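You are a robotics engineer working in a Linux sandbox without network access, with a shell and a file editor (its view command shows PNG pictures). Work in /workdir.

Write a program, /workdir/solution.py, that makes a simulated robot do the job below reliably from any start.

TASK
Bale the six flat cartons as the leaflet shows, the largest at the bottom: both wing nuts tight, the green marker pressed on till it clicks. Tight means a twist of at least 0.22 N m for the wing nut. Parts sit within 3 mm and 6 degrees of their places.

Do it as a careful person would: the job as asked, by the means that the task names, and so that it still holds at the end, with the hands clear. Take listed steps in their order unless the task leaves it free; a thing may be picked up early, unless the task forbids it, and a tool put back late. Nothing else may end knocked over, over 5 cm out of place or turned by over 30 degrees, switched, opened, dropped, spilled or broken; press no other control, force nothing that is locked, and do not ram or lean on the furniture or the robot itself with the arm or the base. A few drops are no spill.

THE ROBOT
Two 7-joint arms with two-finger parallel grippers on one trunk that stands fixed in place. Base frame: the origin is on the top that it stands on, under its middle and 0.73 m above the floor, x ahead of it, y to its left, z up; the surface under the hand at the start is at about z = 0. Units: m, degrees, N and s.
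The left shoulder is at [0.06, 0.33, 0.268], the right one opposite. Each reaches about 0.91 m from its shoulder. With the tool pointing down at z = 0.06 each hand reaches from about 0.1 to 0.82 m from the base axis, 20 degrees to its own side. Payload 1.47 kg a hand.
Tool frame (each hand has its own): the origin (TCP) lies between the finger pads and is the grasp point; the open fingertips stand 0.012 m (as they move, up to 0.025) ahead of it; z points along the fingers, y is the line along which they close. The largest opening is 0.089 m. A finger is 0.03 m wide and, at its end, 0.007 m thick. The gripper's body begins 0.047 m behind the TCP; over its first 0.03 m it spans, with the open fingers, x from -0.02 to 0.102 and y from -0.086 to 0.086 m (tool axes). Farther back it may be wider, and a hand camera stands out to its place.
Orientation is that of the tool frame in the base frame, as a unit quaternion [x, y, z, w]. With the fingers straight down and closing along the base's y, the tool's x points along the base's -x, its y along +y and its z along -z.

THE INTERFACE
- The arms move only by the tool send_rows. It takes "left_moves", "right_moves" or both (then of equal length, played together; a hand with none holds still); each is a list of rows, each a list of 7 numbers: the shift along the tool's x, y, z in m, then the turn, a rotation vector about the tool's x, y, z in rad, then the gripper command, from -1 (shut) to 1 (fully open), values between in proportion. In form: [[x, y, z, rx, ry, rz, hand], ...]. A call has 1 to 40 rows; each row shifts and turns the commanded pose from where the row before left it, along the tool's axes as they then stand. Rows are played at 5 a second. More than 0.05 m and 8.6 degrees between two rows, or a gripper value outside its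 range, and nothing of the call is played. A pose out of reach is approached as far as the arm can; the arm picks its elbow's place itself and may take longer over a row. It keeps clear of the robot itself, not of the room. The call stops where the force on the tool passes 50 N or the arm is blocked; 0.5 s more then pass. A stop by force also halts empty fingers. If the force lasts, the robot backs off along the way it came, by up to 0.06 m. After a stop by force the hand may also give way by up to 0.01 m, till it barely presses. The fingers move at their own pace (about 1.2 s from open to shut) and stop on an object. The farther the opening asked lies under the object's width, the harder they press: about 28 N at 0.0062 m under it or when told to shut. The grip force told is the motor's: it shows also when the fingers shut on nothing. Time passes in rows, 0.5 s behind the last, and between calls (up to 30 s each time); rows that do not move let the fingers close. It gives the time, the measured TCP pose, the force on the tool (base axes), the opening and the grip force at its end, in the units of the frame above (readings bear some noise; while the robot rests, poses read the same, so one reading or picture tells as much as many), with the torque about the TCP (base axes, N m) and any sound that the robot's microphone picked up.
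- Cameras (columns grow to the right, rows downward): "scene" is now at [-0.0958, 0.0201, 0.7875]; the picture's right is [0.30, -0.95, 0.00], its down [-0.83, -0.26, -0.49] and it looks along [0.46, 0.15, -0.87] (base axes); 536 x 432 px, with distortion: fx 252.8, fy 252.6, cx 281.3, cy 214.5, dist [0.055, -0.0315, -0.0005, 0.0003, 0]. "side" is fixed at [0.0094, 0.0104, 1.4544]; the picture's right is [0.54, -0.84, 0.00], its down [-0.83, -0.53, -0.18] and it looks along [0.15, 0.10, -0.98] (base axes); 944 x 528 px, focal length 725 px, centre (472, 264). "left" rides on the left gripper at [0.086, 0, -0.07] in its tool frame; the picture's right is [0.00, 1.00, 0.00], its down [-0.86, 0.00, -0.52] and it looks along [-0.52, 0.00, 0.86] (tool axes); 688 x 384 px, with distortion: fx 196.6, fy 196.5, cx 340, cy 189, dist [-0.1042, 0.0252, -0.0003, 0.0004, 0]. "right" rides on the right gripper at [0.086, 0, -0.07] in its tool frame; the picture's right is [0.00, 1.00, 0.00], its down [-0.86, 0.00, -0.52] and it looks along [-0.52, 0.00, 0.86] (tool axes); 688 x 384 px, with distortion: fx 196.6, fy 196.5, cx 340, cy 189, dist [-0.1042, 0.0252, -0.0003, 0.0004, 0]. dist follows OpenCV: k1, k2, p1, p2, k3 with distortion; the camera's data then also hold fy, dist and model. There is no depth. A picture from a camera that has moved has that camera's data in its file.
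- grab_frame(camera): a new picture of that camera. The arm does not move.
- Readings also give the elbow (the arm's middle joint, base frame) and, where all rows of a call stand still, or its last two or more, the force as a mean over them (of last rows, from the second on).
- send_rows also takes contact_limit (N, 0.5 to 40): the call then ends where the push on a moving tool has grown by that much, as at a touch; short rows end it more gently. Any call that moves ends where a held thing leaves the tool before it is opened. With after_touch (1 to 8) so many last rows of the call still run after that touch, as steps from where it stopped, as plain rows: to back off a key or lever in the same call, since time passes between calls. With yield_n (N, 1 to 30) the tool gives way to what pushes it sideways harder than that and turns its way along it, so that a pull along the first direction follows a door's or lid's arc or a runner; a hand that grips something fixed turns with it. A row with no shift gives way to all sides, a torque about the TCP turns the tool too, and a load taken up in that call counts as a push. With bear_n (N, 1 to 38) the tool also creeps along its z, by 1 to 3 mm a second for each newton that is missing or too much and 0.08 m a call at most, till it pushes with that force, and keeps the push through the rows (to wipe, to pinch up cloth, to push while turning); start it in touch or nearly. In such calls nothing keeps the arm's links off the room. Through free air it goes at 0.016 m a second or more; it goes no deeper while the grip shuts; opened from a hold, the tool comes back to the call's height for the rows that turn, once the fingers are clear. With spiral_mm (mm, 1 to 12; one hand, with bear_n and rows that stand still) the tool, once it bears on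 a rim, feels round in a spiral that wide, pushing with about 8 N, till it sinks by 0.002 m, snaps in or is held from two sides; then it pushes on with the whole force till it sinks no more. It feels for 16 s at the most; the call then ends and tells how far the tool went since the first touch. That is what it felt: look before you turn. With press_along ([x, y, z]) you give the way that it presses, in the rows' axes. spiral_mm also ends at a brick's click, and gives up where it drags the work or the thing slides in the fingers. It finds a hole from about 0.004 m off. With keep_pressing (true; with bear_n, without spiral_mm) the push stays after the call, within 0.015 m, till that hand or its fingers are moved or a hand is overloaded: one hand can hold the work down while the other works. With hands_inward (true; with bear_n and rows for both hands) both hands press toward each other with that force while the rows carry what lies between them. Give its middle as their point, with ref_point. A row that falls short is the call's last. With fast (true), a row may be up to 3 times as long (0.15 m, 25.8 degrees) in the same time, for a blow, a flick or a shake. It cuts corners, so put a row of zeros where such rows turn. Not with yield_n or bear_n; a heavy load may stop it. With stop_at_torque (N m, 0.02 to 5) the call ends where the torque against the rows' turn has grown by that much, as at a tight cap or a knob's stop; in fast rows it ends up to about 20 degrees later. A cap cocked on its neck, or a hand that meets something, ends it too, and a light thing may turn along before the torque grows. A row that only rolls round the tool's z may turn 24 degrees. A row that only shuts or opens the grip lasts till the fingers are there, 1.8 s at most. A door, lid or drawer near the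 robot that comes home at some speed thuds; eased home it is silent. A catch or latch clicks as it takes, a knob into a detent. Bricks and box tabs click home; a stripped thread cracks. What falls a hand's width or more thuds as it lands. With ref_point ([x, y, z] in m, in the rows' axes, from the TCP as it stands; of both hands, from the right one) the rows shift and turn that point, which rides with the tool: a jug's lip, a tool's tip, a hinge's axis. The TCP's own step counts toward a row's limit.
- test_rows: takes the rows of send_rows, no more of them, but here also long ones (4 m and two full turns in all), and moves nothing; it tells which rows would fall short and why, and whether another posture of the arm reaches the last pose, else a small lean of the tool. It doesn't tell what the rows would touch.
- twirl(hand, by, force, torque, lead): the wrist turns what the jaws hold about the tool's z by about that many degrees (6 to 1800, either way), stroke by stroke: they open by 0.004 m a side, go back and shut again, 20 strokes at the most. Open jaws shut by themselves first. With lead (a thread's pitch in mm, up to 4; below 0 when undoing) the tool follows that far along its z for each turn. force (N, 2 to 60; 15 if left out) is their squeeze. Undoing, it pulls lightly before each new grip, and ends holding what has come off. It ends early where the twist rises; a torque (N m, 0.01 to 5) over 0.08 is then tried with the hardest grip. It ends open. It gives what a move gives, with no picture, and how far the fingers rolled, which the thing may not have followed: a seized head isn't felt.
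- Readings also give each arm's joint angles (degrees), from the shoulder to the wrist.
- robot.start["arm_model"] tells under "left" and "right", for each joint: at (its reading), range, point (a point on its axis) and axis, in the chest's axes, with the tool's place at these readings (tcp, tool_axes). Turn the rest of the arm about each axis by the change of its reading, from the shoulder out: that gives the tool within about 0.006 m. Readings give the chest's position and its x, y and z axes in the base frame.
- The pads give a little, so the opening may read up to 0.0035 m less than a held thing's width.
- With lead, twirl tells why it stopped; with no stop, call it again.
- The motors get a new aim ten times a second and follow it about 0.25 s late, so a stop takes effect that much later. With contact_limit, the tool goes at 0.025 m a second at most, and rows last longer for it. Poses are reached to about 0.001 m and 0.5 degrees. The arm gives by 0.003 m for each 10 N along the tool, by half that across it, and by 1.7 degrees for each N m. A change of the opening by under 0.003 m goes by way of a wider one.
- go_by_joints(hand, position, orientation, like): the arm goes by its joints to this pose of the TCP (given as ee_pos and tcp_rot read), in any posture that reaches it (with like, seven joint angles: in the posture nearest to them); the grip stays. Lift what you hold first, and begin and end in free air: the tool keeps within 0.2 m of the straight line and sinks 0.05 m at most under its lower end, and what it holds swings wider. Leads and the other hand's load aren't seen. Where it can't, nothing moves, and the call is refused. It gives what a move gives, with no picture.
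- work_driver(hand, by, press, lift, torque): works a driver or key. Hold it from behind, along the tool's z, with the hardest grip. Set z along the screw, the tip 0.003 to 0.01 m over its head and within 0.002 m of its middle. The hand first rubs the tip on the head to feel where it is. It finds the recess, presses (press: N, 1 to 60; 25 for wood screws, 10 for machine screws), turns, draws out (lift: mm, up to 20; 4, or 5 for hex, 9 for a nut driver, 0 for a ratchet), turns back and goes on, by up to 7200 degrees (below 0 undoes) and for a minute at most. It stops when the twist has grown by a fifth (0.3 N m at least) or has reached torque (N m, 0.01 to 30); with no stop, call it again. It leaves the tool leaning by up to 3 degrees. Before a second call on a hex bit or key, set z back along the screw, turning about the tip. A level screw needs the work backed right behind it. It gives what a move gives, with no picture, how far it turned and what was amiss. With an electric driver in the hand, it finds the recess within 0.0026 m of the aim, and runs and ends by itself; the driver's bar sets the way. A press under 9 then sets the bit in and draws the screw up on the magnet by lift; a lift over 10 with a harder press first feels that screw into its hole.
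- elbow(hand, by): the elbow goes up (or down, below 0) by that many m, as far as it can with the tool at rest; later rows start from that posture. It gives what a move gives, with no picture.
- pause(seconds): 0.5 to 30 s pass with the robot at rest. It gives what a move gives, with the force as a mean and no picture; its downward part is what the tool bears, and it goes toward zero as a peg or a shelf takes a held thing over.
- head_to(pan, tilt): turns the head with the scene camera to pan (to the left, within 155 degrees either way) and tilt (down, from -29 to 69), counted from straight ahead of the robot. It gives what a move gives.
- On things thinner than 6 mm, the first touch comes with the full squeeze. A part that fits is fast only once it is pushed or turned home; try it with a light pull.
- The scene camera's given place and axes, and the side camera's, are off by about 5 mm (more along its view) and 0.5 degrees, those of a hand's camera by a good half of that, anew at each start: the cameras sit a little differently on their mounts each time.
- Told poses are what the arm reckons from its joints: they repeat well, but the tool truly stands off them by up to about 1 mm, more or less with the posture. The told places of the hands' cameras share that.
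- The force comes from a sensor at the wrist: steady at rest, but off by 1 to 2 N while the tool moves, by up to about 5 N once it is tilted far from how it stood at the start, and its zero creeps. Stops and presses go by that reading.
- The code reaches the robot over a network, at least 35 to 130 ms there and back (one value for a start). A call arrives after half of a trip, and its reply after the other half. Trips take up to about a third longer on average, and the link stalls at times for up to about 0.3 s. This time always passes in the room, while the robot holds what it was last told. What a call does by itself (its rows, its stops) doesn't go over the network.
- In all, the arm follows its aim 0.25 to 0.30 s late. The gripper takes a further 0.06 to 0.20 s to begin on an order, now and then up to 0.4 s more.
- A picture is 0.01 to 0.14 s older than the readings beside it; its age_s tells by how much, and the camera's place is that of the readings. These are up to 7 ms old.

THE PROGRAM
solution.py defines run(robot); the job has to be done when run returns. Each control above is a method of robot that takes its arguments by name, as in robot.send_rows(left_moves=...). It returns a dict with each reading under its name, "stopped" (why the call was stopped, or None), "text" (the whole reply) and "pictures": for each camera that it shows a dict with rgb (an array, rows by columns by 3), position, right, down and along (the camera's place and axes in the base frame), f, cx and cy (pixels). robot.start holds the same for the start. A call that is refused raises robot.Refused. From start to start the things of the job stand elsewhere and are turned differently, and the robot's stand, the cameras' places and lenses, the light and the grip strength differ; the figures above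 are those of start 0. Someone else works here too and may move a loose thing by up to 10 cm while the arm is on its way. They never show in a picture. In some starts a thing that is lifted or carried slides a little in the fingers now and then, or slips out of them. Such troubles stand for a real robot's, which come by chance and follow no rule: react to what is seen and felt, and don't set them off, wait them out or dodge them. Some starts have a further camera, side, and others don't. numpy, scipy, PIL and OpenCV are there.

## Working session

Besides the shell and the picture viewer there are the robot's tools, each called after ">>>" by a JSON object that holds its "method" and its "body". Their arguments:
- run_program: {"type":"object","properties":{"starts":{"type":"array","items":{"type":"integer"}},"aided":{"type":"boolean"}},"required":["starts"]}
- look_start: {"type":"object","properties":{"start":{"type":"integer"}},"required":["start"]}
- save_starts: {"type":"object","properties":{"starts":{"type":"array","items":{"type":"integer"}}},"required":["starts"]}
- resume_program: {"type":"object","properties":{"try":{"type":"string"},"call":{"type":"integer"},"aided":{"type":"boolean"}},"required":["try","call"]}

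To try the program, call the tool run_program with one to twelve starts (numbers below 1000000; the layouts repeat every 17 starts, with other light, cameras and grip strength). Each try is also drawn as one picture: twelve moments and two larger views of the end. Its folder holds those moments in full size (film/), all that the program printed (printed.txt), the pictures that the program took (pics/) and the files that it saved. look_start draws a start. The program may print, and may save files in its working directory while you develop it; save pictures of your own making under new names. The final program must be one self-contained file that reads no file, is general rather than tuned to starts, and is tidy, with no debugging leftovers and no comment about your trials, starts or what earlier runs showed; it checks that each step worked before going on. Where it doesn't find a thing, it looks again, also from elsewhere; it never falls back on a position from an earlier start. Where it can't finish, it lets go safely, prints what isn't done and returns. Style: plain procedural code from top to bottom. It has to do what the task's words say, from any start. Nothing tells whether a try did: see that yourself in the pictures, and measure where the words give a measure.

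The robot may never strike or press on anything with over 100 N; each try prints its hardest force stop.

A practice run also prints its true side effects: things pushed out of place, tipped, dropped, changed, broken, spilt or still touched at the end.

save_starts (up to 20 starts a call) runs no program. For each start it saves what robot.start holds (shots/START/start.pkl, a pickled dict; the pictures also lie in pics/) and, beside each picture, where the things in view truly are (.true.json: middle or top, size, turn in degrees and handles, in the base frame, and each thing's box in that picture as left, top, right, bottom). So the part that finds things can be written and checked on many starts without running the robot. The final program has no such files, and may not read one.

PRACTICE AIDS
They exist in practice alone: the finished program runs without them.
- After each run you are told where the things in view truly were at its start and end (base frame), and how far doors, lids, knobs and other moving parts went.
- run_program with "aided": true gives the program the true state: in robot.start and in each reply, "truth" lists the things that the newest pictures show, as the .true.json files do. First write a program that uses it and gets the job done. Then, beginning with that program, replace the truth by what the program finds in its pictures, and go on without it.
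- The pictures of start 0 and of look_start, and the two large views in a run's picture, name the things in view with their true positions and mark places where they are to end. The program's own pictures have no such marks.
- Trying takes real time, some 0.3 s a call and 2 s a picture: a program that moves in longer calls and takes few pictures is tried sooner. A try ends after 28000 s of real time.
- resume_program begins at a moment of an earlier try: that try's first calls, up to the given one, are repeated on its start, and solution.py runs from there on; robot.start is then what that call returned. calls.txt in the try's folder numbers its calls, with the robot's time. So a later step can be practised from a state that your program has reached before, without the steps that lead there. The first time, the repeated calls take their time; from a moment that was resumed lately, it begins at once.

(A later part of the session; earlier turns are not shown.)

```bash
cd /workdir && cat src/4_steps.py
```

```text
# ---------------------------------------------------------------- getting to know the table

def remember(kind, places):
    """Note where the loose things of a kind lie; they are obstacles too."""
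    job.loose[kind] = list(places)
    for index in range(WANTED[kind][0]):
        job.blocks[kind, index] = [block(place, place[2], SIZES[kind][:2], SIZES[kind][3]) for place in places[index:index + 1]]


def fix_board(board):
    job.board = np.asarray(board, float)
    job.blocks['board'] = [block(board, board[2], BOARD_SIZE, BOARD_TOP)]
    job.blocks['studs'] = [block(xy, 0, (0.008, 0.008), STUD_TOP) for xy in on_board(STUDS)]
    job.blocks['wall'] = [block(on_board([BENCH_BEHIND + 0.1, 0]), board[2], (0.2, 3), 1.0)]


def views_from(hand, yaw, stations):
    use(hand)
    views = []
    for xy in stations:
        travel(hand, spot(within_reach(hand, xy, low=0.22), HIGH, yaw), OPEN)
        views.append(look(hand))
    return views


def table_views(shift):
    """Pictures of the whole table from high up."""
    return (views_from('right', -90, grid([0.35], [-0.27, -0.07, 0.13])[0] + shift)
            + views_from('left', 90, grid([0.35], [0.22, 0.44])[0] + shift))


def rack_views(shift):
    """Pictures along the cartons that stand to the left of the board, if any are still there."""
    if not any(job.left[kind] for kind in CARTONS):
        return []
    return views_from('left', 180, on_board(grid([-0.03], [0.37, 0.29, 0.21])[0]) + shift / 4)


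def take_stock(table, rack):
    """Find the leaflets and every part that is still to be fitted."""
    leaflets = find(table, 'leaflet')
    if leaflets:
        job.blocks['leaflet'] = [
            block(place[:2] + (LEAFLET_DEPTH + share * LEAFLET_LEAN - SIZES['leaflet'][0]) / 2 * heading(place[2]), place[2],
                  (LEAFLET_DEPTH - share * LEAFLET_LEAN, LEAFLET_WIDTH), (share + 1 / 6) * LEAFLET_TOP)
            for place in leaflets for share in np.arange(6) / 6]
    for kind, count in job.left.items():
        views, around = (rack, on_board([0, 0.3])) if kind in CARTONS else (table, None)
        remember(kind, find(views, kind, around)[:count] if count else [])
        stand, size, top = ('rack', (0.11, 0.036), RACK_TOP) if kind in CARTONS else ('holder', (0.044, 0.044), HOLDER_TOP)
        if count == WANTED[kind][0] and kind in ('post', *CARTONS):
            job.blocks[stand] += [block(place, place[2], size, top) for place in job.loose[kind]]


def calibrate(hand, views):
    """Learn from the board how this hand's camera is mounted. Returns the board's place, as this hand sees it."""
    use(hand)
    touch = spot(within_reach(hand, job.board, high=0.7), BOARD_TOP + tip_reach(0), bearing(hand, job.board) + 180)
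    travel(hand, raised(hand, touch, HIGH), 0)
    move(hand, shifted(touch, [0, 0, 0.012]))
    if not feel(hand, shifted(touch, [0, 0, -0.012]), 3):
        raise Trouble('the board is not where it was seen')
    bot.offset[hand] = np.array([0, 0, measured(hand)[2] - touch[2]])
    bot.aim[hand] = measured(hand)
    views = [view for view in views if view.hand == hand]
    for wrist, aside in ((45, (0, 0.04)), (135, (-0.04, 0)), (225, (0, -0.04)), (315, (0.02, 0))):
        xy = within_reach(hand, job.board[:2] + aside, high=0.66)
        rise(hand, 0.17)
        travel(hand, spot(xy, 0.17, bearing(hand, xy) + wrist), OPEN)
        views.append(look(hand))
    move(hand, raised(hand, bot.aim[hand], HIGH))
    return fit_mount(hand, views)


SHIFTS = np.array([[0, 0], [0.12, 0.06], [-0.07, -0.08]])


def get_ready():
    """Find the board, calibrate both hands on it and find the parts."""
    for hand in HANDS:
        raise_elbow(hand, spot(PARK[hand], HIGH, bearing(hand, PARK[hand]) + 180))
    table = []
    for shift in SHIFTS:
        table += table_views(shift)
        balance(table)
        boards = find(table, 'board')
        if boards:
            break
    else:
        raise Trouble('the board was not found')
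    fix_board(boards[0])
    rack = rack_views(SHIFTS[0])
    boards = {hand: calibrate(hand, table + rack) for hand in HANDS[::-1]}
    fix_board(np.mean(list(boards.values()), 0))
    for hand in HANDS:
        bot.skew[hand][:2] = boards[hand][:2] - job.board[:2]
    take_stock(table, rack)
    if 'leaflet' not in job.blocks or any(len(job.loose[kind]) < count for kind, count in job.left.items()):
        take_stock(table + table_views(SHIFTS[1]), rack + rack_views(SHIFTS[1]))


def search(kind):
    """Look the table over anew, and from elsewhere too while a thing of this kind is missing."""
    table, rack = [], []
    for shift in SHIFTS:
        table += table_views(shift)
        rack += rack_views(shift)
        take_stock(table, rack)
        if len(job.loose[kind]) == job.left[kind]:
            return
        job.blocks['bare'] = []


# ---------------------------------------------------------------- taking and fitting parts

EVERY_WAY = range(0, 360, 15)
LEANS = ((0, 0.0), (20, 0.003), (-20, 0.003))


def grasps(kind, place):
    """The ways to take a thing, as (spot, opening)."""
    both_ways = (place[2], place[2] + 180)
    if kind == 'post':
        return [(spot(place, 0.060 + higher, yaw, (0, lean)), 0.032) for yaw in EVERY_WAY for lean, higher in LEANS]
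    if kind == 'marker':
        return [(spot(place, 0.029 + higher, yaw, (0, lean)), 0.042) for yaw in EVERY_WAY for lean, higher in LEANS]
    if kind == 'nut':
        return [(spot(place, NUT_GRASP + higher, yaw + off, (0, lean)), 0.036)
                for yaw in both_ways for off in (0, -18, 18) for lean, higher in LEANS]
    if kind == 'bar':
        return [(spot(place[:2] - off * heading(yaw), 0.028, yaw), width)
                for yaw in both_ways for off in (0.02, 0.032) for width in (0.05, 0.041)]
    return [(spot(place, RACK_FLOOR + CARTONS[kind][0] - 0.001, yaw), 0.024) for yaw in both_ways]


def holds(hand, kind):
    return -0.004 < opening(hand) - SIZES[kind][1] < 0.003


def taking_options(kind, index, place):
    neighbours = [(other, slot) for other in CARTONS for slot in (0, 1) if kind in CARTONS]
    return [Option(hand, [shifted(grasp, [0, 0, 0.07]), grasp], width, [(kind, index), *neighbours], 0.02 * abs(grasp[5]))
            for grasp, width in grasps(kind, place) for hand in HANDS]


def take(kind, goals):
    """Pick up a waiting thing with a hand that also reaches one of the goals. Returns the hand and the grasp's height."""
    reaches = {(hand, lean): any(strain(hand, shifted(goal, [0, 0, 0, 0, 0, lean])) < 0.97 for goal in goals)
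               for hand in HANDS for lean, _ in LEANS}
    for attempt in range(6):
        if not job.loose[kind]:
            break
        hand, (hover, grasp), width, ((_, index), *_), _ = approach([
            option for index, place in enumerate(job.loose[kind]) for option in taking_options(kind, index, place)
            if reaches[option.hand, option.spots[0][5]]])
        others = list(job.loose[kind])
        place = others.pop(index)
        seen = locate(kind, look(hand), place)
        if seen is None:
            job.blocks['bare'].append(block(place, 0, (0.002, 0.002), 0))
            search(kind)
            continue
        remember(kind, [seen] + others)
        turn = wrap(seen[2] - place[2], 180)
        if np.linalg.norm(seen[:2] - place[:2]) > 0.006 or abs(turn) > 5:
            continue
        grasp = spot(seen[:2] + turned(grasp[:2] - place[:2], turn), grasp[2], grasp[3] + turn, grasp[4:])
        move(hand, shifted(grasp, [0, 0, 0.045]))
        if not feel(hand, grasp, 5):
            height = measured(hand)[2]
            grip(hand, 0)
            if holds(hand, kind):
                remember(kind, others)
                sagged = np.subtract(SIZES[kind], (0, 0, 0.012, 0))
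                bot.load[hand] = (body(sagged, seen) - grasp[:3]) @ axes_of(grasp)
                return hand, height
        grip(hand, width)
        rise(hand, hover[2])
    raise Trouble(f'the {NAMES[kind]} could not be picked up')


def let_go(hand):
    bot.load.clear()
    grip(hand, opening(hand) + 0.018)
    rise(hand, bot.aim[hand][2] + 0.05)


def fit(hand, kind, target, yaws, drop, rim, seat):
    """Carry the held part over its target and lower it past the rim to the seat.

    drop is how far the part's underside is below the TCP.
    """
    lean = bot.aim[hand][4:]
    overs = [spot(target, rim + drop + 0.025, yaw, lean) for yaw in yaws]
    over = approach([Option(hand, [over], opening(hand)) for over in overs]).spots[0]
    middle = held(kind, look(hand), drop)
    for count, nudge in enumerate(np.array([[0, 0], [0, 0], [3, 0], [-3, 0], [0, 3], [0, -3], [6, 0], [-6, 0]]) / 1000):
        goal = spot(target + turned(nudge - [middle, 0], over[3]), rim + drop, over[3], lean)
        halfway = goal[2] - (rim - seat) / 2
        move(hand, shifted(goal, [0, 0, 0.008]))
        feel(hand, at_height(goal, seat + drop - 0.006), 3)
        if measured(hand)[2] > goal[2] - 0.002 and count == 0:
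            drop, before = max(drop, measured(hand)[2] - rim), middle
            middle = held(kind, look(hand), drop)
            if abs(middle - before) > 0.0015:
                rise(hand, rim + drop + 0.008)
                continue
        if measured(hand)[2] > seat + drop + 0.003:
            press(hand, 8, spiral_mm=4)
        if measured(hand)[2] < halfway:
            return
        rise(hand, rim + drop + 0.008)
        middle = held(kind, look(hand), drop)
    raise Trouble(f'the {NAMES[kind]} does not go on')


def set_post(hole):
    hand, height = take('post', [spot(hole, 0.11, yaw) for yaw in EVERY_WAY])
    rise(hand, height + 0.04, step=0.015)
    fit(hand, 'post', hole, EVERY_WAY, height - POST_FOOT, BOARD_TOP, POST_FOOT)
    let_go(hand)
    seen = locate('post', look(hand), np.r_[hole, 0])
    if seen is None or np.linalg.norm(seen[:2] - hole) > 0.005:
        raise Trouble('the post does not stand in its hole')


def laying_spot(kind, level, yaw, slope, pitch, width, bite, ahead):
    """The hand's spot when a carton stands on its near edge and its far edge lies on the lower finger."""
    short = CARTONS[kind][0]
    out = np.r_[heading(job.board[2]), 0]
    up = np.array([0, 0, 1.0])
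    (cos_s, sin_s), (cos_p, sin_p) = heading(slope), heading(pitch)
    edge = np.r_[job.board[:2], level] + out * (ahead - short / 2) + short * (out * cos_s + up * sin_s)
    tcp = edge + (up * cos_p - out * sin_p) * width / 2 + (out * cos_p + up * sin_p) * (tip_reach(width) - bite)
    return spot(tcp, tcp[2], yaw, (90 - pitch) * heading(job.board[2] + 90 - yaw))


def lay_carton(kind, level):
    """Stand a carton on the pile by its near edge and lower its far edge on the opening fingers."""
    short, long = CARTONS[kind]
    ahead = 0.005 if kind == 'large' else 0.015
    stands = [laying_spot(kind, level, job.board[2] + side, 50, 50, CARTON_THICK, 0.026, ahead) for side in (90, -90)]
    hand, height = take(kind, stands)
    stand = min(stands, key=lambda place: strain(hand, place))
    rise(hand, height + 0.06, step=0.02)
    travel(hand, shifted(stand, [*0.02 * heading(job.board[2]), 0.11]))
    # Coming down along the carton's own slope lands its edge in the same place however far it has slid.
    backward = -axes_of(stand)[:, 2]
    move(hand, shifted(stand, 0.035 * backward))
    feel(hand, shifted(stand, 0.0007 * backward), 4)
    bot.load.clear()
    grip(hand, CARTON_THICK + 0.005)
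    last_slope, path = np.degrees(np.arcsin(0.023 / short)), []
    for share in np.arange(1, 17) / 16:
        width = CARTON_THICK + (0.085 - CARTON_THICK) * min(1, 1.15 * share)
        path.append((laying_spot(kind, level, stand[3], 50 + (last_slope - 50) * share, 50 + 13 * share ** 1.5, width,
                                 0.026 - 0.006 * share, ahead - 0.005 * share), width))
    play(hand, path)
    move(hand, shifted(bot.aim[hand], -0.035 * axes_of(bot.aim[hand])[:, 2]), step=0.005)
    rise(hand, 0.15)


def pushing_spots(xy, level, outward):
    """The spots where the shut fingers, just over a level, touch a side that faces outward."""
    spots, outward = [], np.r_[outward, 0]
    for yaw in yaw_of(outward) + np.array([90, -90]):
        for lean in ((0, 0), (20, 0), (-20, 0), (0, 20), (0, -20)):
            _, across, along = axes_of(spot(xy, 0, yaw, lean)).T
            corner = at_level(xy, level + 0.002 + 0.015 * heading(abs(lean[1]))[1]) + 0.005 * max(along @ outward, 0) * outward
            tcp = corner - tip_reach(0) * along + FINGER_THICK * np.sign(across @ outward) * across
            spots.append(spot(tcp, tcp[2], yaw, lean))
    return spots


def push_edge(kind, level, side, along, further):
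    """Push a carton's edge in to its line with the shut fingers; side is the edge's outward normal on the board."""
    edge = on_board(side * (np.array(CARTONS[kind]) / 2 - further) + along * np.abs(side[::-1]))
    outward = turned(side, job.board[2])
    hand, (_, outer, inner) = approach([
        Option(hand, [shifted(inner, [*0.02 * outward, 0.016]), shifted(inner, 0.02 * outward), inner], 0, ['pile'],
               0.02 * np.hypot(*inner[4:])) for inner in pushing_spots(edge, level, outward) for hand in HANDS])[:2]
    if not feel(hand, outer, 3):
        feel(hand, inner, 5)
        move(hand, shifted(bot.aim[hand], 0.004 * outward))
    rise(hand, outer[2] + 0.03)


def view_of_pile():
    over = spot(on_board([-0.04, 0]), 0.21, job.board[2] + 180)
    return look(approach([Option(hand, [spot(within_reach(hand, over, high=0.7), 0.21, over[3])], OPEN) for hand in HANDS]).hand)


def square_carton(kind, level):
    """Push the top carton to the middle of the board, till a picture shows it there."""
    trim, pushed = np.zeros(len(EDGES)), np.zeros(len(EDGES), bool)
    for allowed in (0.0012, 0.0018, 0.0018, 0.002, 0.0022, 0.0025):
        off = off_centre(kind, level, view_of_pile())
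        across, lengthwise = off[0], off[1:].mean()
        askew = abs(np.degrees((off[1] - off[2]) / (EDGES[1][1] - EDGES[2][1]))) > 3
        if np.hypot(across, lengthwise) < allowed and not askew:
            return
        trim += 0.6 * (np.array([across, lengthwise, lengthwise]) * pushed).clip(-0.003, 0.003)
        pushed = np.array([abs(across) > 0.0008] + [abs(lengthwise) > 0.0008 or askew] * 2)
        signs = np.sign(off if askew else [across, lengthwise, lengthwise])
        for index in np.flatnonzero(pushed):
            side, along = EDGES[index]
            push_edge(kind, level, signs[index] * np.array(side), along, signs[index] * trim[index])
    raise Trouble(f'a {NAMES[kind]} does not lie in the middle')


def set_bar():
    yaws = job.board[2] + np.array([90, -90])
    hand, drop = take('bar', [spot(job.board, 0.15, yaw) for yaw in yaws])
    rise(hand, drop + 0.03, step=0.01)
    fit(hand, 'bar', job.board[:2], yaws, drop, STUD_TOP, STACK_TOP)
    let_go(hand)
    seen, score = settle([view_of_pile()], 'bar', job.board + [0, 0, 90], 0.008, STACK_TOP)
    if score < WANTED['bar'][1] or np.linalg.norm(seen[:2] - job.board[:2]) > 0.005 or abs(seen[2] - job.board[2] - 90) > 2:
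        raise Trouble('the press bar does not lie on the studs')


def twist(hand):
    return bot.reading[hand + '_moment'][2]


def half_turn(nut, **options):
    """Take a nut by its hub and turn it down by up to half a turn. Returns True once it is tight.

    nut.start is the spot, wound back, where its wings lie between the fingers.
    """
    hand = nut.hand
    move(hand, nut.start, SWING)
    if np.linalg.norm(measured(hand)[:2] - nut.start[:2]) > 0.001:
        move(hand, nut.start)
    slack = twist(hand)
    grip(hand, 0)
    if not holds(hand, 'nut'):
        raise Trouble('the wing nut is not between the fingers')
    before, axis = measured(hand), nut.start[:2]
    if roll(hand, -min(180, roll_of(hand, nut.start) - 15), PITCH / 2, **options):
        while roll_of(hand, bot.aim[hand]) > 20 and twist(hand) - slack < TIGHT:
            roll(hand, -5, rest=4)
    else:
        axis = (before[:2] + measured(hand)[:2]) / 2  # the stud has led the hand round its own axis
    tight = twist(hand) - slack >= TIGHT
    grip(hand, SWING)
    yaw = bot.aim[hand][3] + 180 * (roll_of(hand, bot.aim[hand]) < 165)
    nut.start = spot(0.3 * nut.start[:2] + 0.7 * axis, max(nut.start[2] - PITCH / 2, BAR_TOP + NUT_GRASP), yaw)
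    return tight


def set_nut(stud):
    """Put a nut on a stud. Returns the way its wings point."""
    hand, drop = take('nut', [spot(stud, 0.15, yaw) for yaw in EVERY_WAY])
    rise(hand, drop + 0.03, step=0.015)
    fit(hand, 'nut', stud, bearing(hand, stud) + np.array([290, 260, 110, 80]), drop, STUD_TOP, THREAD_START)
    bot.load.clear()
    grip(hand, SWING)
    return bot.aim[hand][3]


def run_down(hand, stud, yaw):
    """Catch the thread of a nut that sits on a stud, and turn the nut down till it nearly meets the bar."""
    yaw += 180 * (roll_of(hand, spot(stud, 0, yaw)) < 180)
    nut = SimpleNamespace(hand=hand, start=spot(stud, THREAD_START + NUT_GRASP, yaw))
    for _ in range(2):
        half_turn(nut, bear_n=4)
    while nut.start[2] > BAR_TOP + NUT_GRASP + 0.002 and not half_turn(nut, stop_at_torque=TIGHT / 2):
        pass
    if nut.start[2] > BAR_TOP + NUT_GRASP + 0.004:
        raise Trouble('a wing nut binds before it is down')
    rise(hand, 0.16)
    return nut


def tighten(nut):
    use(nut.hand)
    travel(nut.hand, at_height(nut.start, 0.15), SWING)
    if not any(half_turn(nut, stop_at_torque=TIGHT / 2) for _ in range(20)):
        raise Trouble('a wing nut does not get tight')
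    rise(nut.hand, 0.16)


def clicked():
    return any('snap' in sound or 'click' in sound for sound in bot.sounds)


def set_marker():
    hand, drop = take('marker', [spot(job.board, 0.15, yaw) for yaw in EVERY_WAY])
    rise(hand, drop + 0.03, step=0.015)
    bot.sounds.clear()
    fit(hand, 'marker', job.board[:2], EVERY_WAY, drop, STACK_TOP + PIN_TOP, BAR_TOP)
    for force in (8, 12, 16):
        if not clicked():
            press(hand, force)
    let_go(hand)
    if not clicked():
        raise Trouble('the marker did not click')
```

```bash
cd /workdir && cat src/5_rescue.py; cat dev/build.sh; cat dev/wrap.py
```

```text
# ---------------------------------------------------------------- getting a fallen part back

def close_views(kind, point):
    """Pictures of a point from three sides."""
    views = []
    for wrist in (70, 180, 290):
        places = {hand: within_reach(hand, point, high=0.66) for hand in HANDS}
        lowest = point[2] + (0.18 if kind == 'bar' else 0.115)
        options = [Option(hand, [spot(xy, lowest + higher, bearing(hand, xy) + wrist + aside)], OPEN,
                          cost=5 * higher + 0.003 * abs(aside) + 8 * np.linalg.norm(xy - point[:2]))
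                   for hand, xy in places.items() for higher in (0, 0.04, 0.08, 0.13, 0.19) for aside in (0, 30, -30)]
        with suppress(Trouble):
            views.append(without_lookalikes(look(approach(options).hand), kind))
    return views


def leads(kind, hint):
    """Points where a missing part may be: the hinted one, then whatever pictures from high up suggest."""
    if hint is not None:
        yield hint
    views = []
    for shift in SHIFTS:
        views += [without_lookalikes(view, kind) for view in table_views(shift)]
        fits = [pose_of(views[-5:], kind, point) for point in blobs(views, kind, 6)]
        yield from [middle for middle, _, share in sorted(fits, key=lambda fit: -fit[2])[:3] if share > SHOWN / 3]


def track_down(kind, hint):
    """The middle and the axes of a missing part."""
    for point in leads(kind, hint):
        views = close_views(kind, point)
        if len(views) > 1:
            middle, axes, share = pose_of(views, kind, point)
            points = points_of(kind, middle, axes)
            if share > SHOWN and -0.004 < points[:, 2].min() < ground(points[:, :2], (*LEVELS, 'rack')).max() + 0.012:
                return middle, axes
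    raise Trouble(f'the {NAMES[kind]} was not found')


def pinches(kind, axes):
    """The ways to pinch a part that lies with these axes."""
    length, width, foot, top = SIZES[kind]
    lengthwise, across, up = axes.T
    if kind == 'bar':
        return [Pinch(across, width, along * lengthwise) for along in (0.02, -0.02, 0.035, -0.035)]
    level = np.r_[heading(yaw_of(up) + 90), 0]
    if kind == 'nut':
        ways = [Pinch(across, width, -0.005 * up), Pinch(up, top - 0.001, np.zeros(3))]
        ways += [Pinch(across, 0.004, 0.005 * up + out * lengthwise, (0, -10, 10)) for out in (0.025, -0.025)]
        # On its side, it is pinched between its upper wing and its hub, over the lower wing.
        upper = level * np.sign(level @ lengthwise * lengthwise[2])
        return ways + [Pinch(level, 0.032, 0.0055 * upper, (0, -8, 8), (0.004,))] * int(abs(up[2]) < 0.4)
    sides = heading(np.arange(0, 180, 15)).T @ [level, np.cross(up, level)]
    return ([Pinch(side, width, along * up) for side in sides for along in ((0.025, -0.025, 0.012, -0.012) if kind == 'post' else (0,))]
            + [Pinch(up, top - foot, np.zeros(3))])


def righting(kind, load, axis, width):
    """The lean of the hand that sets a held part down most nearly upright, and the tilt that is left."""
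    gripper, best = np.vstack(gripper_parts(width)), (0.0, 180.0)
    axis = axis * np.sign(axis[0] - axis[2]) if kind == 'post' else axis
    wanted = np.degrees(np.arctan2(axis[0], -axis[2]))
    for lean in sorted(np.clip([wanted, *range(-30, 71, 5)], -30, 70), key=lambda lean: abs(wrap(lean - wanted))):
        up = axes_of(spot((0, 0), 0, 0, (0, lean)))[2]
        if (gripper @ up).min() > (load @ up).min() + (0.001 if kind == 'post' else -0.008):
            return lean, np.degrees(np.arccos(np.clip(axis @ up, -1, 1)))
    return best


def rescuing_options(kind, middle, axes, random):
    """The ways to take a part however it lies; those that can then stand it up cost least."""
    points = points_of(kind, middle, axes)
    underside = max(points[:, 2].min(), ground(middle[:2]))
    options = []
    for closing, width, offset, leans, bites in pinches(kind, axes):
        point, fingers = middle + offset, np.vstack(gripper_parts(width + 0.014)[:2])
        for across, lean, bite in product((closing, -closing), leans, bites) if abs(closing[2]) < 0.55 else []:
            tool = Rotation.from_euler('ZXY', [yaw_of(across) - 90, np.degrees(np.arcsin(across[2])), lean], degrees=True).as_matrix() @ DOWN
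            grasp = spot_of(point - tool @ [-0.015 * lean / 30, 0, tip_reach(width)] - [0, 0, bite], tool)
            grasp[2] = max(grasp[2], underside + 0.0008 - (fingers @ tool[2]).min())
            depth = tip_reach(width) - (point - grasp[:3]) @ tool[:, 2]
            _, tilt = righting(kind, (points - grasp[:3]) @ tool, axes[:, 2] @ tool, width)
            cost = (int(tilt > TOPPLE[kind]) + int(tilt > 105) + 0.005 * tilt + 0.004 * abs(lean) + 0.5 * abs(across[2])
                    + 60 * max(0.008 - depth, 0) + 0.7 * (width < 0.01) + 0.3 * random.random())
            options += [Option(hand, [shifted(grasp, [0, 0, 0.06]), grasp], min(width + 0.014, OPEN), cost=cost)
                        for hand in HANDS if depth > 0.002]
    return [option for option in options if merit(option) > -np.inf]


def set_down(hand, lean):
    """Set the held part on a free spot of the table beside the board. Returns the point where it was left."""
    cells = on_board(grid(np.arange(-0.08, 0.31, 0.03), np.arange(-0.38, -0.19, 0.03)).reshape(-1, 2))
    rooms = np.array([min(clearance([spot(xy, 0, 0)], np.zeros((1, 3)), ['table']), 0.09) for xy in cells])
    load = bot.load[hand] @ axes_of(spot((0, 0), 0, 0, lean)).T
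    downs = [(spot(cells[index] - turned(load.mean(0)[:2], yaw), 0.001 - load[:, 2].min(), yaw, lean), rooms[index])
             for index in np.argsort(-rooms)[:30] for yaw in EVERY_WAY]
    _, down = approach([Option(hand, [shifted(down, [0, 0, 0.03]), down], min(opening(hand) + 0.018, OPEN), ['table'],
                               np.linalg.norm(down[:2] - bot.aim[hand][:2]) - 10 * room) for down, room in downs]).spots
    feel(hand, shifted(down, [0, 0, -0.02]), 2)
    left_at = down[:3] + axes_of(down) @ bot.load[hand].mean(0)
    let_go(hand)
    rise(hand, 0.14)
    return left_at


def stand_up(kind, middle, axes, options):
    """Take a fallen part and set it down on the open table, as nearly upright as the hand can turn it."""
    hand, (hover, grasp), width = approach(options)[:3]
    move(hand, shifted(grasp, [0, 0, 0.035]))
    if feel(hand, grasp, 4) and measured(hand)[2] > grasp[2] + 0.003:
        raise Trouble(f'the fingers do not get down beside the {NAMES[kind]}')
    grip(hand, 0)
    if not max(width - 0.029, 0.002) < opening(hand) < width - 0.007:
        grip(hand, width)
        raise Trouble(f'the {NAMES[kind]} is not between the fingers')
    bot.load[hand] = (points_of(kind, middle, axes) - grasp[:3]) @ axes_of(grasp)
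    lean, _ = righting(kind, bot.load[hand], axes[:, 2] @ axes_of(grasp), opening(hand))
    rise(hand, hover[2], step=0.01)
    return set_down(hand, (0, lean))


def push_clear(kind, middle, axes, random):
    """Push a part that the fingers cannot get round toward open space. Returns where it was left."""
    points = points_of(kind, middle, axes)
    outline, options = at_level(points[:, :2], middle[2]) @ DOWN, []
    for way in heading(np.arange(0, 360, 20)).T:
        rooms = [min(clearance([spot(far * way, 0, 0)], outline, below=0), 0.03) for far in (0.01, 0.02, 0.03, 0.04)]
        cramp = max(0.24 - min(radius_of(hand, middle[:2] + 0.04 * way) for hand in HANDS), 0)
        for level in np.linspace(points[:, 2].min(), points[:, 2].max() - 0.005, 5) if min(rooms[1:]) > 0 else []:
            behind = middle[:2] + way * (((points - middle)[points[:, 2] > level + 0.002, :2] @ way).min() - 0.003)
            options += [Option(hand, [shifted(start, by) for by in ([0, 0, 0.04], [0], 0.02 * way, 0.043 * way)], 0,
                               cost=0.01 * np.hypot(*start[4:]) + 40 * cramp + 30 * (level - sum(rooms)) + 0.5 * random.random())
                        for start in pushing_spots(behind, level, -way) for hand in HANDS]
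    hand, (_, start, _, end) = approach(options)[:2]
    if feel(hand, start, 3) and measured(hand)[2] > start[2] + 0.003:
        raise Trouble(f'the fingers do not get down beside the {NAMES[kind]}')
    feel(hand, at_height(end, bot.aim[hand][2]), 6)
    left_at = middle + (bot.aim[hand] - start)[:3]
    rise(hand, 0.14)
    return left_at


def free_hands():
    """Set down what a hand still holds, and get it clear. Returns the point where a part was left, if any."""
    hand, left_at = bot.busy, None
    try:
        if hand in bot.load and opening(hand) > 0.002:
            rise(hand, bot.aim[hand][2] + 0.04, step=0.01)
            left_at = set_down(hand, bot.aim[hand][4:])
    except Trouble:
        if opening(hand) > 0.002:
            feel(hand, at_height(bot.aim[hand], 0.02), 3)
    bot.load.clear()
    grip(hand, min(opening(hand) + 0.01, OPEN))
    rise(hand, 0.16)
    return left_at


def rescue(kind, hint, seat, awkward):
    """Find a part that has gone astray and get it to stand where it can be taken like any other.

    An awkward one is moved at least once. If it turns out to stand at its seat already, returns its yaw there.
    """
    random, misses = np.random.default_rng(int(bot.reading['clock'])), 0
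    for attempt in range(TRIES):
        middle, axes = track_down(kind, hint)
        length, width, foot, top = SIZES[kind]
        upright, level = (abs(axes[2, 2]) if kind == 'post' else axes[2, 2]) > 0.985, middle[2] - (top - foot) / 2
        place = np.r_[middle[:2], yaw_of(axes[:, 0]) * (length != width)]
        if upright and seat is not None and np.linalg.norm(np.r_[middle[:2], level] - seat) < 0.005:
            return place[2]
        if upright and level < 0.007 and not awkward and max(map(merit, taking_options(kind, -1, place))) > 0:
            remember(kind, [place] + job.loose[kind])
            return None
        options = rescuing_options(kind, middle, axes, random) if misses % 3 < 2 else []
        try:
            hint = stand_up(kind, middle, axes, options) if options else push_clear(kind, middle, axes, random)
            awkward, misses = False, 0
        except Trouble as trouble:
            print(f'Trying again: {trouble}.')
            left_at, misses = free_hands(), misses + 1
            hint = None if isinstance(trouble, Slipped) else middle if left_at is None else left_at
    raise Trouble(f'the {NAMES[kind]} could not be stood up again')


# ---------------------------------------------------------------- the job

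def with_part(kind, step, *arguments, seat=None):
    """Do a step that fits one part, and do it anew if the part slips away or does not go on."""
    for attempt in range(6):
        try:
            result = step(*arguments)
            break
        except Trouble as trouble:
            print(f'Trying again: {trouble}.')
        hint, awkward = free_hands(), len(job.loose[kind]) == job.left[kind]
        if kind in CARTONS:
            search(kind)
            if len(job.loose[kind]) < job.left[kind]:
                raise Trouble(f'a {NAMES[kind]} is not in the rack')
            continue
        if awkward:
            hint = at_level(job.loose[kind][0][:2], 0.01)
            remember(kind, job.loose[kind][1:])
        result = rescue(kind, hint, seat, awkward)
        if result is not None:
            break
    else:
        raise Trouble(f'the {NAMES[kind]} could not be fitted')
    job.left[kind] -= 1
    return result


def bale():
    get_ready()
    for hole in sorted(on_board(HOLES), key=lambda hole: radius_of('left', hole)):
        with_part('post', set_post, hole, seat=at_level(hole, POST_FOOT))
        job.blocks['posts'].append(block(hole, 0, (0.014, 0.014), POST_TOP))
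    for count, kind in enumerate(['large', 'large', 'medium', 'medium', 'small', 'small']):
        level = BOARD_TOP + count * CARTON_THICK
        with_part(kind, lay_carton, kind, level)
        job.blocks['pile'].append(block(job.board, job.board[2], CARTONS[kind], level + CARTON_THICK))
        square_carton(kind, level)
    with_part('bar', set_bar, seat=at_level(job.board[:2], STACK_TOP))
    job.blocks['bar'] = [block(job.board, job.board[2] + 90, BAR_SIZE, BAR_TOP)]
    job.blocks['pin'] = [block(job.board, 0, (0.008, 0.008), STACK_TOP + PIN_TOP)]
    nuts = []
    for stud in on_board(STUDS):
        yaw = with_part('nut', set_nut, stud, seat=at_level(stud, THREAD_START))
        job.blocks['nuts'].append(block(stud, 0, (WING_SPAN, WING_SPAN), BAR_TOP + NUT_TOP + 0.004))
        nuts.append(run_down(bot.busy, stud, yaw))
    for nut in (nuts[1], nuts[0], nuts[1]):
        tighten(nut)
    job.tight = True
    with_part('marker', set_marker)


def run(robot):
    bot.robot, bot.reading, bot.busy = robot, robot.start, HANDS[0]
    for hand in HANDS:
        bot.offset[hand], bot.skew[hand], bot.mount[hand] = np.zeros(3), np.zeros(3), np.zeros(6)
        bot.aim[hand], bot.width[hand] = measured(hand), opening(hand)
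    job.left = {kind: WANTED[kind][0] for kind in ('post', *CARTONS, 'bar', 'nut', 'marker')}
    job.blocks = {name: [] for name in ('holder', 'rack', 'posts', 'pile', 'nuts', 'bare')}
    job.blocks['table'] = [block((0, 0), 0, (3, 3), 0)]
    job.blocks['robot'] = ([block(xy, 0, (0.09, 0.09), 0.3) for xy in (*SHOULDER.values(), (0, 0))]
                           + [block(xy, 0, (0.11, 0.11), 0.015) for xy in SHOULDER.values()])
    try:
        bale()
        print('The bale is done.')
    except (Trouble, robot.Refused) as trouble:
        undone = [f'fit {count} x {NAMES[kind]}' for kind, count in job.left.items() if count] + ['tighten the nuts'] * (not job.tight)
        print(f'Stopped: {trouble}. Not done: {", ".join(undone)}.')
    try:
        if bot.load or bot.aim[bot.busy][2] < 0.15:
            free_hands()
        for hand in HANDS:
            park(hand)
    except (Trouble, robot.Refused) as trouble:
        print(f'The hands stay where they are: {trouble}.')
#!/bin/bash
# build.sh [final|dev|stub] [extra.py]
cd /workdir; cat src/*.py > solution.py
[ "$1" = final ] && exit
python - "$@" <<'PY'
import sys
w=open('dev/wrap.py').read()
if sys.argv[1]=='stub': w=w.replace('#STUBS',open('dev/stubs.py').read())
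if len(sys.argv)>2: w+=open(sys.argv[2]).read()
open('solution.py','a').write(w)
PY
python -c "import ast;ast.parse(open('solution.py').read())"


# ================= DEV WRAPPER (not part of the final program) =================
import pickle, functools, traceback, time, os
np.set_printoptions(precision=4, suppress=True, linewidth=220)
DEV = SimpleNamespace(log=open('log.txt', 'w'), truth=[], n=0, tag='x', calls=0, stack=[], events=[])
def L(*a):
    print(f"{DEV.calls:4d} {bot.reading['clock'] if bot.reading else 0:7.1f}", '  ' * len(DEV.stack), *a, file=DEV.log, flush=True)
TNAMES = {'post': 'guide post', 'bar': 'press bar', 'nut': 'wing nut', 'marker': 'bale marker', 'large': 'large flat', 'medium': 'medium flat', 'small': 'small flat', 'leaflet': 'leaflet'}
def T(kind, truth=None):
    return [t for t in (DEV.truth if truth is None else truth) if TNAMES[kind] in t['name']]
def nearest(kind, p):
    ts = T(kind)
    return min(ts, key=lambda t: np.linalg.norm(np.array(t['centre'][:len(p)]) - p)) if ts else None
def brief(t):
    return t and (t['centre'], t['yaw'], t['tilt'])
def measured_of(r, h):
    old = bot.reading; bot.reading = r; m = measured(h)[3:].round().astype(int).tolist(); bot.reading = old; return m
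class Spy:
    def __init__(self, robot): self.r = robot; self.Refused = robot.Refused; self.start = robot.start if 'left_ee_pos' in robot.start else robot.pause(seconds=0.5)
    def __getattr__(self, name):
        def call(**kw):
            r = getattr(self.r, name)(**kw); DEV.calls += 1
            t = r.get('truth')
            if t is not None: DEV.truth = t['things'] if isinstance(t, dict) else t
            if name == 'test_rows' and 'every row is in reach' not in r['text']: L('TEST', r['text'][:160].replace('\n', ' '))
            if name in ('send_rows', 'go_by_joints', 'elbow'):
                h = kw.get('hand') or ('left' if 'left_moves' in kw else 'right')
                opt = {k: v for k, v in kw.items() if not k.endswith('moves') and name == 'send_rows'}
                heard = [l for l in r['text'].split('\n') if l.startswith('heard')]
                L('.', h[0], len(kw.get(h + '_moves', [])), opt or (name if name != 'send_rows' else ''), r[h + '_ee_pos'], 'a', measured_of(r, h), 'w', r[h + '_opening'], 'F', r[h + '_contact_force'], 'Mz', r[h + '_moment'][2], 'J', np.round(r[h + '_joint angles']).astype(int).tolist(), (r['stopped'] or '')[:75].replace('stopped in ', '').replace('the force on the tool changed', 'TOUCH'), heard or '')
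                short = [l for l in r['text'].split('\n') if 'short' in l]
                if short: L('SHORT', short); DEV.events.append((DEV.calls, short[0][:200]))
                if heard or (r['stopped'] and not any(k in r['stopped'] for k in ('changed by', 'torque grew', 'it sank'))):
                    DEV.events.append((DEV.calls, '/'.join(DEV.stack[1:3]), (r['stopped'] or '').split(':')[1][:30] if r['stopped'] else '', *heard))
            return r
        return call
def traced(name, show=True):
    f = globals()[name]
    @functools.wraps(f)
    def g(*a, **k):
        args = ' '.join(str(x) for x in a if isinstance(x, (str, float, int, tuple)) or (isinstance(x, np.ndarray) and x.size < 7))
        L('>', name, args); DEV.stack.append(name + ':' + ''.join(x for x in a if isinstance(x, str)))
        try:
            r = f(*a, **k)
        except Exception as e:
            DEV.stack.pop(); L('!', name, repr(e)); raise
        DEV.stack.pop()
        if show and r is not None: L('<', name, r)
        return r
    globals()[name] = g
_look = look
def look(hand):
    v = _look(hand); DEV.n += 1
    tag = DEV.stack[-1].replace(':', '_') if DEV.stack else 'x'
    d = {k: x for k, x in vars(v).items() if k not in ('light', 'tint', 'free', 'shades')}; d.update(truth=DEV.truth, mount=bot.mount[hand].copy(), offset=bot.offset[hand].copy(), skew=bot.skew[hand].copy(), cast=dict(bot.cast), board=job.board, opening=opening(hand), stack=list(DEV.stack), call=DEV.calls)
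    d['rgb'] = cv2.imencode('.png', v.rgb)[1]
    os.makedirs('v', exist_ok=True); pickle.dump(d, open(f'v/{DEV.n:03d}_{tag}.pkl', 'wb')); v.truth = DEV.truth
    L('look', DEV.n, tag)
    return v
def tplace(t): return np.array([*t['centre'][:2], t['yaw']])
def event(*a): DEV.events.append((DEV.calls, *a)); L('EVENT', *a)
def versus(kind, p, truth=None):
    ts = T(kind, truth)
    if not ts: return None
    d = min((p - tplace(t) for t in ts), key=lambda d: np.hypot(*d[:2]))
    return np.r_[d[:2] * 1000, wrap(d[2], 180) * (kind not in ('post', 'marker'))].round(1)
_locate, _held, _off, _stock, _approach = locate, held, off_centre, take_stock, approach
def locate(kind, view, place):
    r = _locate(kind, view, place); e = None if r is None else versus(kind, r)
    L('truth', brief(nearest(kind, place[:2])), 'score %.2f' % settle([view], kind, place, 0.012)[1], 'err', e)
    if r is None: event('not at place', kind, place[:2].round(3).tolist(), brief(nearest(kind, place[:2])))
    elif e is not None and np.hypot(*e[:2]) > (8 if kind in CARTONS else 4): event('locate err', kind, e.tolist())
    return r
def held(kind, view, drop):
    t = nearest(kind, view.place[:3])
    if t: L('truth held', brief(t), np.r_[turned(np.array(t['centre'][:2]) - view.place[:2], -view.place[3]), t['foot_top_z'][0] - view.place[2] + drop] * 1000, round(wrap(t['yaw'] - view.place[3], 180), 1))
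    return _held(kind, view, drop)
def off_centre(kind, level, view):
    ts = [t for t in T(kind) if np.linalg.norm(tplace(t)[:2] - job.board[:2]) < 0.12]
    if ts: t = max(ts, key=lambda t: t['centre'][2]); L('truth', brief(t), (tplace(t)[:2] - job.board[:2].round(2) - [0.005 * np.sign(job.board[0] - job.board[0].round(2)), 0]) * 1000)
    return _off(kind, level, view)
def take_stock(table, rack):
    _stock(table, rack); truth = [t for v in table + rack for t in v.truth]
    L('board', job.board, 'offsets', {h: bot.offset[h] + bot.skew[h] for h in HANDS}, 'leaflets', [b[:3] for b in job.blocks.get('leaflet', [])[::6]], brief((T('leaflet', truth) or [None])[0]))
    for kind in job.left:
        es = [versus(kind, p, truth) for p in job.loose[kind]]; L('stock', kind, job.loose[kind], es)
        if len(es) < job.left[kind] or any(e is not None and np.hypot(*e[:2]) > (30 if kind in CARTONS else 8) for e in es): event('stock', kind, [None if e is None else e.tolist() for e in es])
def approach(options):
    o = _approach(options); L('chose', o.hand, o.spots[-1], o.width, 'room %.4f' % clearance(o.spots, hand_points(o.hand, o.width), o.skip), 'strain %.2f' % max(strain(o.hand, p) for p in o.spots))
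    return o
_pose_of = pose_of
def pose_of(views, kind, near):
    t0 = time.process_time(); m, A, s = _pose_of(views, kind, near)
    ts = T(kind, [t for v in views for t in v.truth]); t = min(ts, key=lambda t: np.linalg.norm(t['centre'] - m)) if ts else None
    L('pose_of', kind, 'near', np.round(near, 3), '->', m, 'tilt %.0f axis %.0f xyaw %.0f share %.2f' % (np.degrees(np.arccos(np.clip(A[2, 2], -1, 1))), yaw_of(A[:, 2]), yaw_of(A[:, 0]), s), 'truth', brief(t), t and ((m - t['centre']) * 1000).round(1), '%.1fs' % (time.process_time() - t0))
    return m, A, s
for _n in ('calibrate', 'set_post', 'lay_carton', 'square_carton', 'push_edge', 'set_bar', 'set_nut', 'run_down', 'tighten', 'set_marker', 'take', 'fit', 'locate', 'held', 'off_centre', 'search', 'rescue', 'track_down', 'close_views', 'stand_up', 'push_clear', 'set_down', 'free_hands', 'bale'):
    if _n in globals(): traced(_n, _n not in ('close_views', 'track_down'))
_with_part = with_part
def checkpoint(tag):
    os.makedirs('ck', exist_ok=True)
    pickle.dump(({k: v for k, v in vars(bot).items() if k not in ('robot', 'reading')}, vars(job)), open(f'ck/{DEV.calls:04d}_{tag}.pkl', 'wb'))
def with_part(kind, *a, **k):
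    checkpoint(kind); return _with_part(kind, *a, **k)
def restore_state(text):
    import base64
    b, j = pickle.loads(base64.b64decode(text)); fresh = dict(job.blocks); vars(bot).update(b); vars(job).update(j)
    job.blocks = {**fresh, **job.blocks}; job.blocks.pop('bale', None)
_run = run
def run(robot):
    try:
        _run(Spy(robot))
    except Exception as e:
        print(traceback.format_exc(), file=DEV.log, flush=True); print('EXC', repr(e)[:200], DEV.calls)
    print('calls', DEV.calls, 'cpu %.0f' % time.process_time(), 'events', DEV.events)
```

```bash
cd /workdir && timeout 550 python dev/dry.py 2>&1 | tail -25; bash dev/build.sh dev; wc -l solution.py
```

```text
     square_carton/push_edge left [ 0.412  0.3    0.046 90.     0.     0.   ] room 0.0020 strain 0.71
     square_carton/push_edge left [  0.36    0.416   0.046 180.      0.      0.   ] room 0.0020 strain 0.73
     square_carton/push_edge left [0.27  0.416 0.046 0.    0.    0.   ] room 0.0020 strain 0.97
     square_carton/push_edge left [  0.227   0.3     0.047 270.    -20.      0.   ] room 0.0018 strain 0.92
     square_carton/push_edge left [   0.36     0.185    0.046 -180.       0.       0.   ] room 0.0020 strain 0.72
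     square_carton/push_edge right [0.27  0.185 0.046 0.    0.    0.   ] room 0.0020 strain 0.71
     square_carton/push_edge left [0.27  0.416 0.053 0.    0.    0.   ] room 0.0089 strain 0.96
     square_carton/push_edge left [0.27  0.402 0.06  0.    0.    0.   ] room 0.0131 strain 0.98
     square_carton/push_edge left [0.27  0.402 0.067 0.    0.    0.   ] room 0.0178 strain 0.97
     square_carton/push_edge left [  0.27    0.387   0.074 180.      0.      0.   ] room 0.0210 strain 0.98
     square_carton/push_edge left [  0.27    0.387   0.081 180.      0.      0.   ] room 0.0260 strain 0.97
     set_bar/take left [  0.329   0.096   0.028 174.      0.      0.   ] room 0.0042 strain 0.77
     set_nut/take left [ 0.337 -0.036  0.028 84.     0.     0.   ] room 0.0038 strain 0.65
     set_nut/take left [ 0.482  0.063  0.028 73.     0.     0.   ] room 0.0030 strain 0.60
The bale is done.
16 ok [2586]
     square_carton/push_edge left [ 0.412  0.1    0.046 90.     0.     0.   ] room 0.0020 strain 0.65
     square_carton/push_edge left [  0.36    0.216   0.046 180.      0.      0.   ] room 0.0020 strain 0.73
     square_carton/push_edge right [0.27  0.216 0.046 0.    0.    0.   ] room 0.0020 strain 0.78
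     square_carton/push_edge right [  0.22    0.1     0.046 270.      0.      0.   ] room 0.0020 strain 0.67
     square_carton/push_edge right [   0.36    -0.015    0.046 -180.       0.       0.   ] room 0.0020 strain 0.65
     square_carton/push_edge right [ 0.27  -0.015  0.046  0.     0.     0.   ] room 0.0020 strain 0.76
     set_bar/take right [  0.276  -0.083   0.028 165.      0.      0.   ] room 0.0020 strain 0.79
     set_nut/take right [  0.367  -0.298   0.028 189.      0.      0.   ] room 0.0038 strain 0.80
     set_nut/take right [  0.315  -0.253   0.028 -78.      0.      0.   ] room 0.0038 strain 0.82
1607 solution.py
```

>>> {"method": "run_program", "body": {"starts": [54,49], "aided": true}}

```text
start 54: the program ran to its end; ended at 1290 s after 686 calls; force stops 0; side effects: none; picture: runs/040_start54/film.png
truly, at the start (base frame, m): guide post middle [0.171, -0.111, 0.043], turned 90.0 degrees; guide post middle [0.219, -0.111, 0.043], turned 90.0 degrees; guide post middle [0.171, -0.159, 0.043], turned 90.0 degrees; guide post middle [0.219, -0.159, 0.043], turned 90.0 degrees; large flat carton middle [0.265, 0.522, 0.098], turned 0.0 degrees; large flat carton middle [0.265, 0.454, 0.098], turned 0.0 degrees; medium flat carton middle [0.265, 0.492, 0.086], turned 0.0 degrees; medium flat carton middle [0.265, 0.39, 0.086], turned 0.0 degrees; small flat carton middle [0.265, 0.424, 0.073], turned 0.0 degrees; small flat carton middle [0.265, 0.356, 0.073], turned 0.0 degrees; press bar middle [0.257, -0.034, 0.014], turned -3.0 degrees; wing nut middle [0.334, -0.148, 0.012], turned -24.0 degrees; wing nut middle [0.343, -0.248, 0.012], turned 144.0 degrees; bale marker middle [0.396, -0.181, 0.009], turned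 137.0 degrees; leaflet middle [0.554, 0.109, 0.133], turned -94.0 degrees; light switch rocker middle [0.686, 0.67, 0.513], turned to 7.0 degrees (shut -7.0, open 7.0)
truly, at the end (base frame, m): guide post middle [0.164, 0.21, 0.043], turned 12.0 degrees; guide post middle [0.164, 0.09, 0.043], turned -15.0 degrees; guide post middle [0.366, 0.09, 0.043], turned -135.0 degrees; guide post middle [0.366, 0.21, 0.043], turned 105.0 degrees; large flat carton middle [0.264, 0.151, 0.024], turned -90.0 degrees; large flat carton middle [0.264, 0.151, 0.03], turned -90.0 degrees; medium flat carton middle [0.264, 0.15, 0.037], turned -90.0 degrees; medium flat carton middle [0.265, 0.149, 0.044], turned -90.0 degrees; small flat carton middle [0.265, 0.151, 0.051], turned -90.0 degrees; small flat carton middle [0.265, 0.148, 0.058], turned -90.0 degrees; press bar middle [0.264, 0.151, 0.076], turned -90.0 degrees; wing nut middle [0.265, 0.031, 0.089], turned 46.0 degrees; wing nut middle [0.265, 0.269, 0.089], turned -53.0 degrees; bale marker middle [0.264, 0.151, 0.087], turned 167.0 degrees; green return box back wall middle [0.28, -0.541, 0.002], turned to -0.0 degrees (shut 90.0, open 0.0); green return box middle [0.28, -0.632, 0.002], turned 0.0 degrees
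truly, parts that move: light switch rocker turns from -7 (shut) to 7 (open) degrees: 7 at the start, 7 to 7 on the way, 7 at the end; green return box back wall turns from 90 (shut) to 0 (open) degrees: -0 at the start, -0 to -0 on the way, -0 at the end; green return box lid flap turns from 90 (shut) to 0 (open) degrees: -0 at the start, -0 to -0 on the way, -0 at the end; green return box right lid wing turns from 90 (shut) to 0 (open) degrees: 0 at the start, 0 to 0 on the way, 0 at the end; green return box left back ear turns from 90 (shut) to 0 (open) degrees: 0 at the start, 0 to 0 on the way, 0 at the end; green return box left lid wing turns from 90 (shut) to 0 (open) degrees: 0 at the start, 0 to 0 on the way, 0 at the end
The bale is done.
calls 686 cpu 45 events [(72, 'stock', 'medium', [[0.3, -1.2, -0.2], [36.8, 0.3, -0.4]]), (683, 'set_marker:/fit:leftmarker', ' it sank and bears again, or i', 'heard: snap')]

start 49: the program ran to its end; ended at 1158 s after 635 calls; force stops 0; side effects: none; picture: runs/040_start49/film.png
truly, at the start (base frame, m): guide post middle [0.221, 0.039, 0.043], turned 90.0 degrees; guide post middle [0.269, 0.039, 0.043], turned 90.0 degrees; guide post middle [0.221, -0.009, 0.043], turned 90.0 degrees; guide post middle [0.269, -0.009, 0.043], turned 90.0 degrees; large flat carton middle [0.315, 0.672, 0.098], turned 0.0 degrees; large flat carton middle [0.315, 0.604, 0.098], turned 0.0 degrees; medium flat carton middle [0.315, 0.642, 0.086], turned 0.0 degrees; medium flat carton middle [0.315, 0.54, 0.086], turned 0.0 degrees; small flat carton middle [0.315, 0.574, 0.073], turned 0.0 degrees; small flat carton middle [0.315, 0.506, 0.073], turned 0.0 degrees; press bar middle [0.297,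 0.099, 0.014], turned -6.0 degrees; wing nut middle [0.337, -0.036, 0.012], turned 66.0 degrees; wing nut middle [0.482, 0.063, 0.012], turned 91.0 degrees; bale marker middle [0.605, -0.004, 0.009], turned -135.0 degrees; leaflet middle [0.619, 0.279, 0.133], turned -91.0 degrees; green return box lid flap middle [0.33, -0.225, 0.002], turned to -0.0 degrees (shut 90.0, open 0.0)
truly, at the end (base frame, m): guide post middle [0.416, 0.24, 0.043], turned -44.0 degrees; guide post middle [0.213, 0.36, 0.043], turned 33.0 degrees; guide post middle [0.416, 0.36, 0.043], turned -121.0 degrees; guide post middle [0.214, 0.24, 0.043], turned 32.0 degrees; large flat carton middle [0.312, 0.298, 0.024], turned -90.0 degrees; large flat carton middle [0.313, 0.3, 0.03], turned -90.0 degrees; medium flat carton middle [0.315, 0.3, 0.037], turned -90.0 degrees; medium flat carton middle [0.313, 0.3, 0.044], turned -90.0 degrees; small flat carton middle [0.313, 0.301, 0.051], turned -89.0 degrees; small flat carton middle [0.314, 0.299, 0.058], turned -90.0 degrees; press bar middle [0.314, 0.3, 0.076], turned -90.0 degrees; wing nut middle [0.315, 0.181, 0.089], turned 57.0 degrees; wing nut middle [0.315, 0.419, 0.089], turned -16.0 degrees; bale marker middle [0.314, 0.3, 0.087], turned -135.0 degrees; green return box left front ear middle [0.219, -0.569, 0.002], turned to -0.0 degrees (shut 90.0, open 0.0); green return box front wall middle [0.33, -0.572, 0.002], turned to -0.0 degrees (shut 90.0, open 0.0)
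truly, parts that move: green return box lid flap turns from 90 (shut) to 0 (open) degrees: -0 at the start, -0 to -0 on the way, -0 at the end; green return box left front ear turns from 90 (shut) to 0 (open) degrees: -0 at the start, -0 to -0 on the way, -0 at the end; green return box front wall turns from 90 (shut) to 0 (open) degrees: -0 at the start, -0 to -0 on the way, -0 at the end; green return box lid turns from 90 (shut) to 0 (open) degrees: -0 at the start, -0 to -0 on the way, -0 at the end; green return box left lid wing turns from 90 (shut) to 0 (open) degrees: 0 at the start, 0 to 0 on the way, 0 at the end; green return box left side turns from 90 (shut) to 0 (open) degrees: -0 at the start, -0 to -0 on the way, -0 at the end
The bale is done.
calls 635 cpu 45 events [(235, 'locate err', 'medium', [23.9, 0.1, -0.2]), (239, 'locate err', 'medium', [-15.4, 0.1, 0.1]), (356, 'locate err', 'small', [12.1, 0.1, 1.0]), (632, 'set_marker:', '', 'heard: snap')]
```

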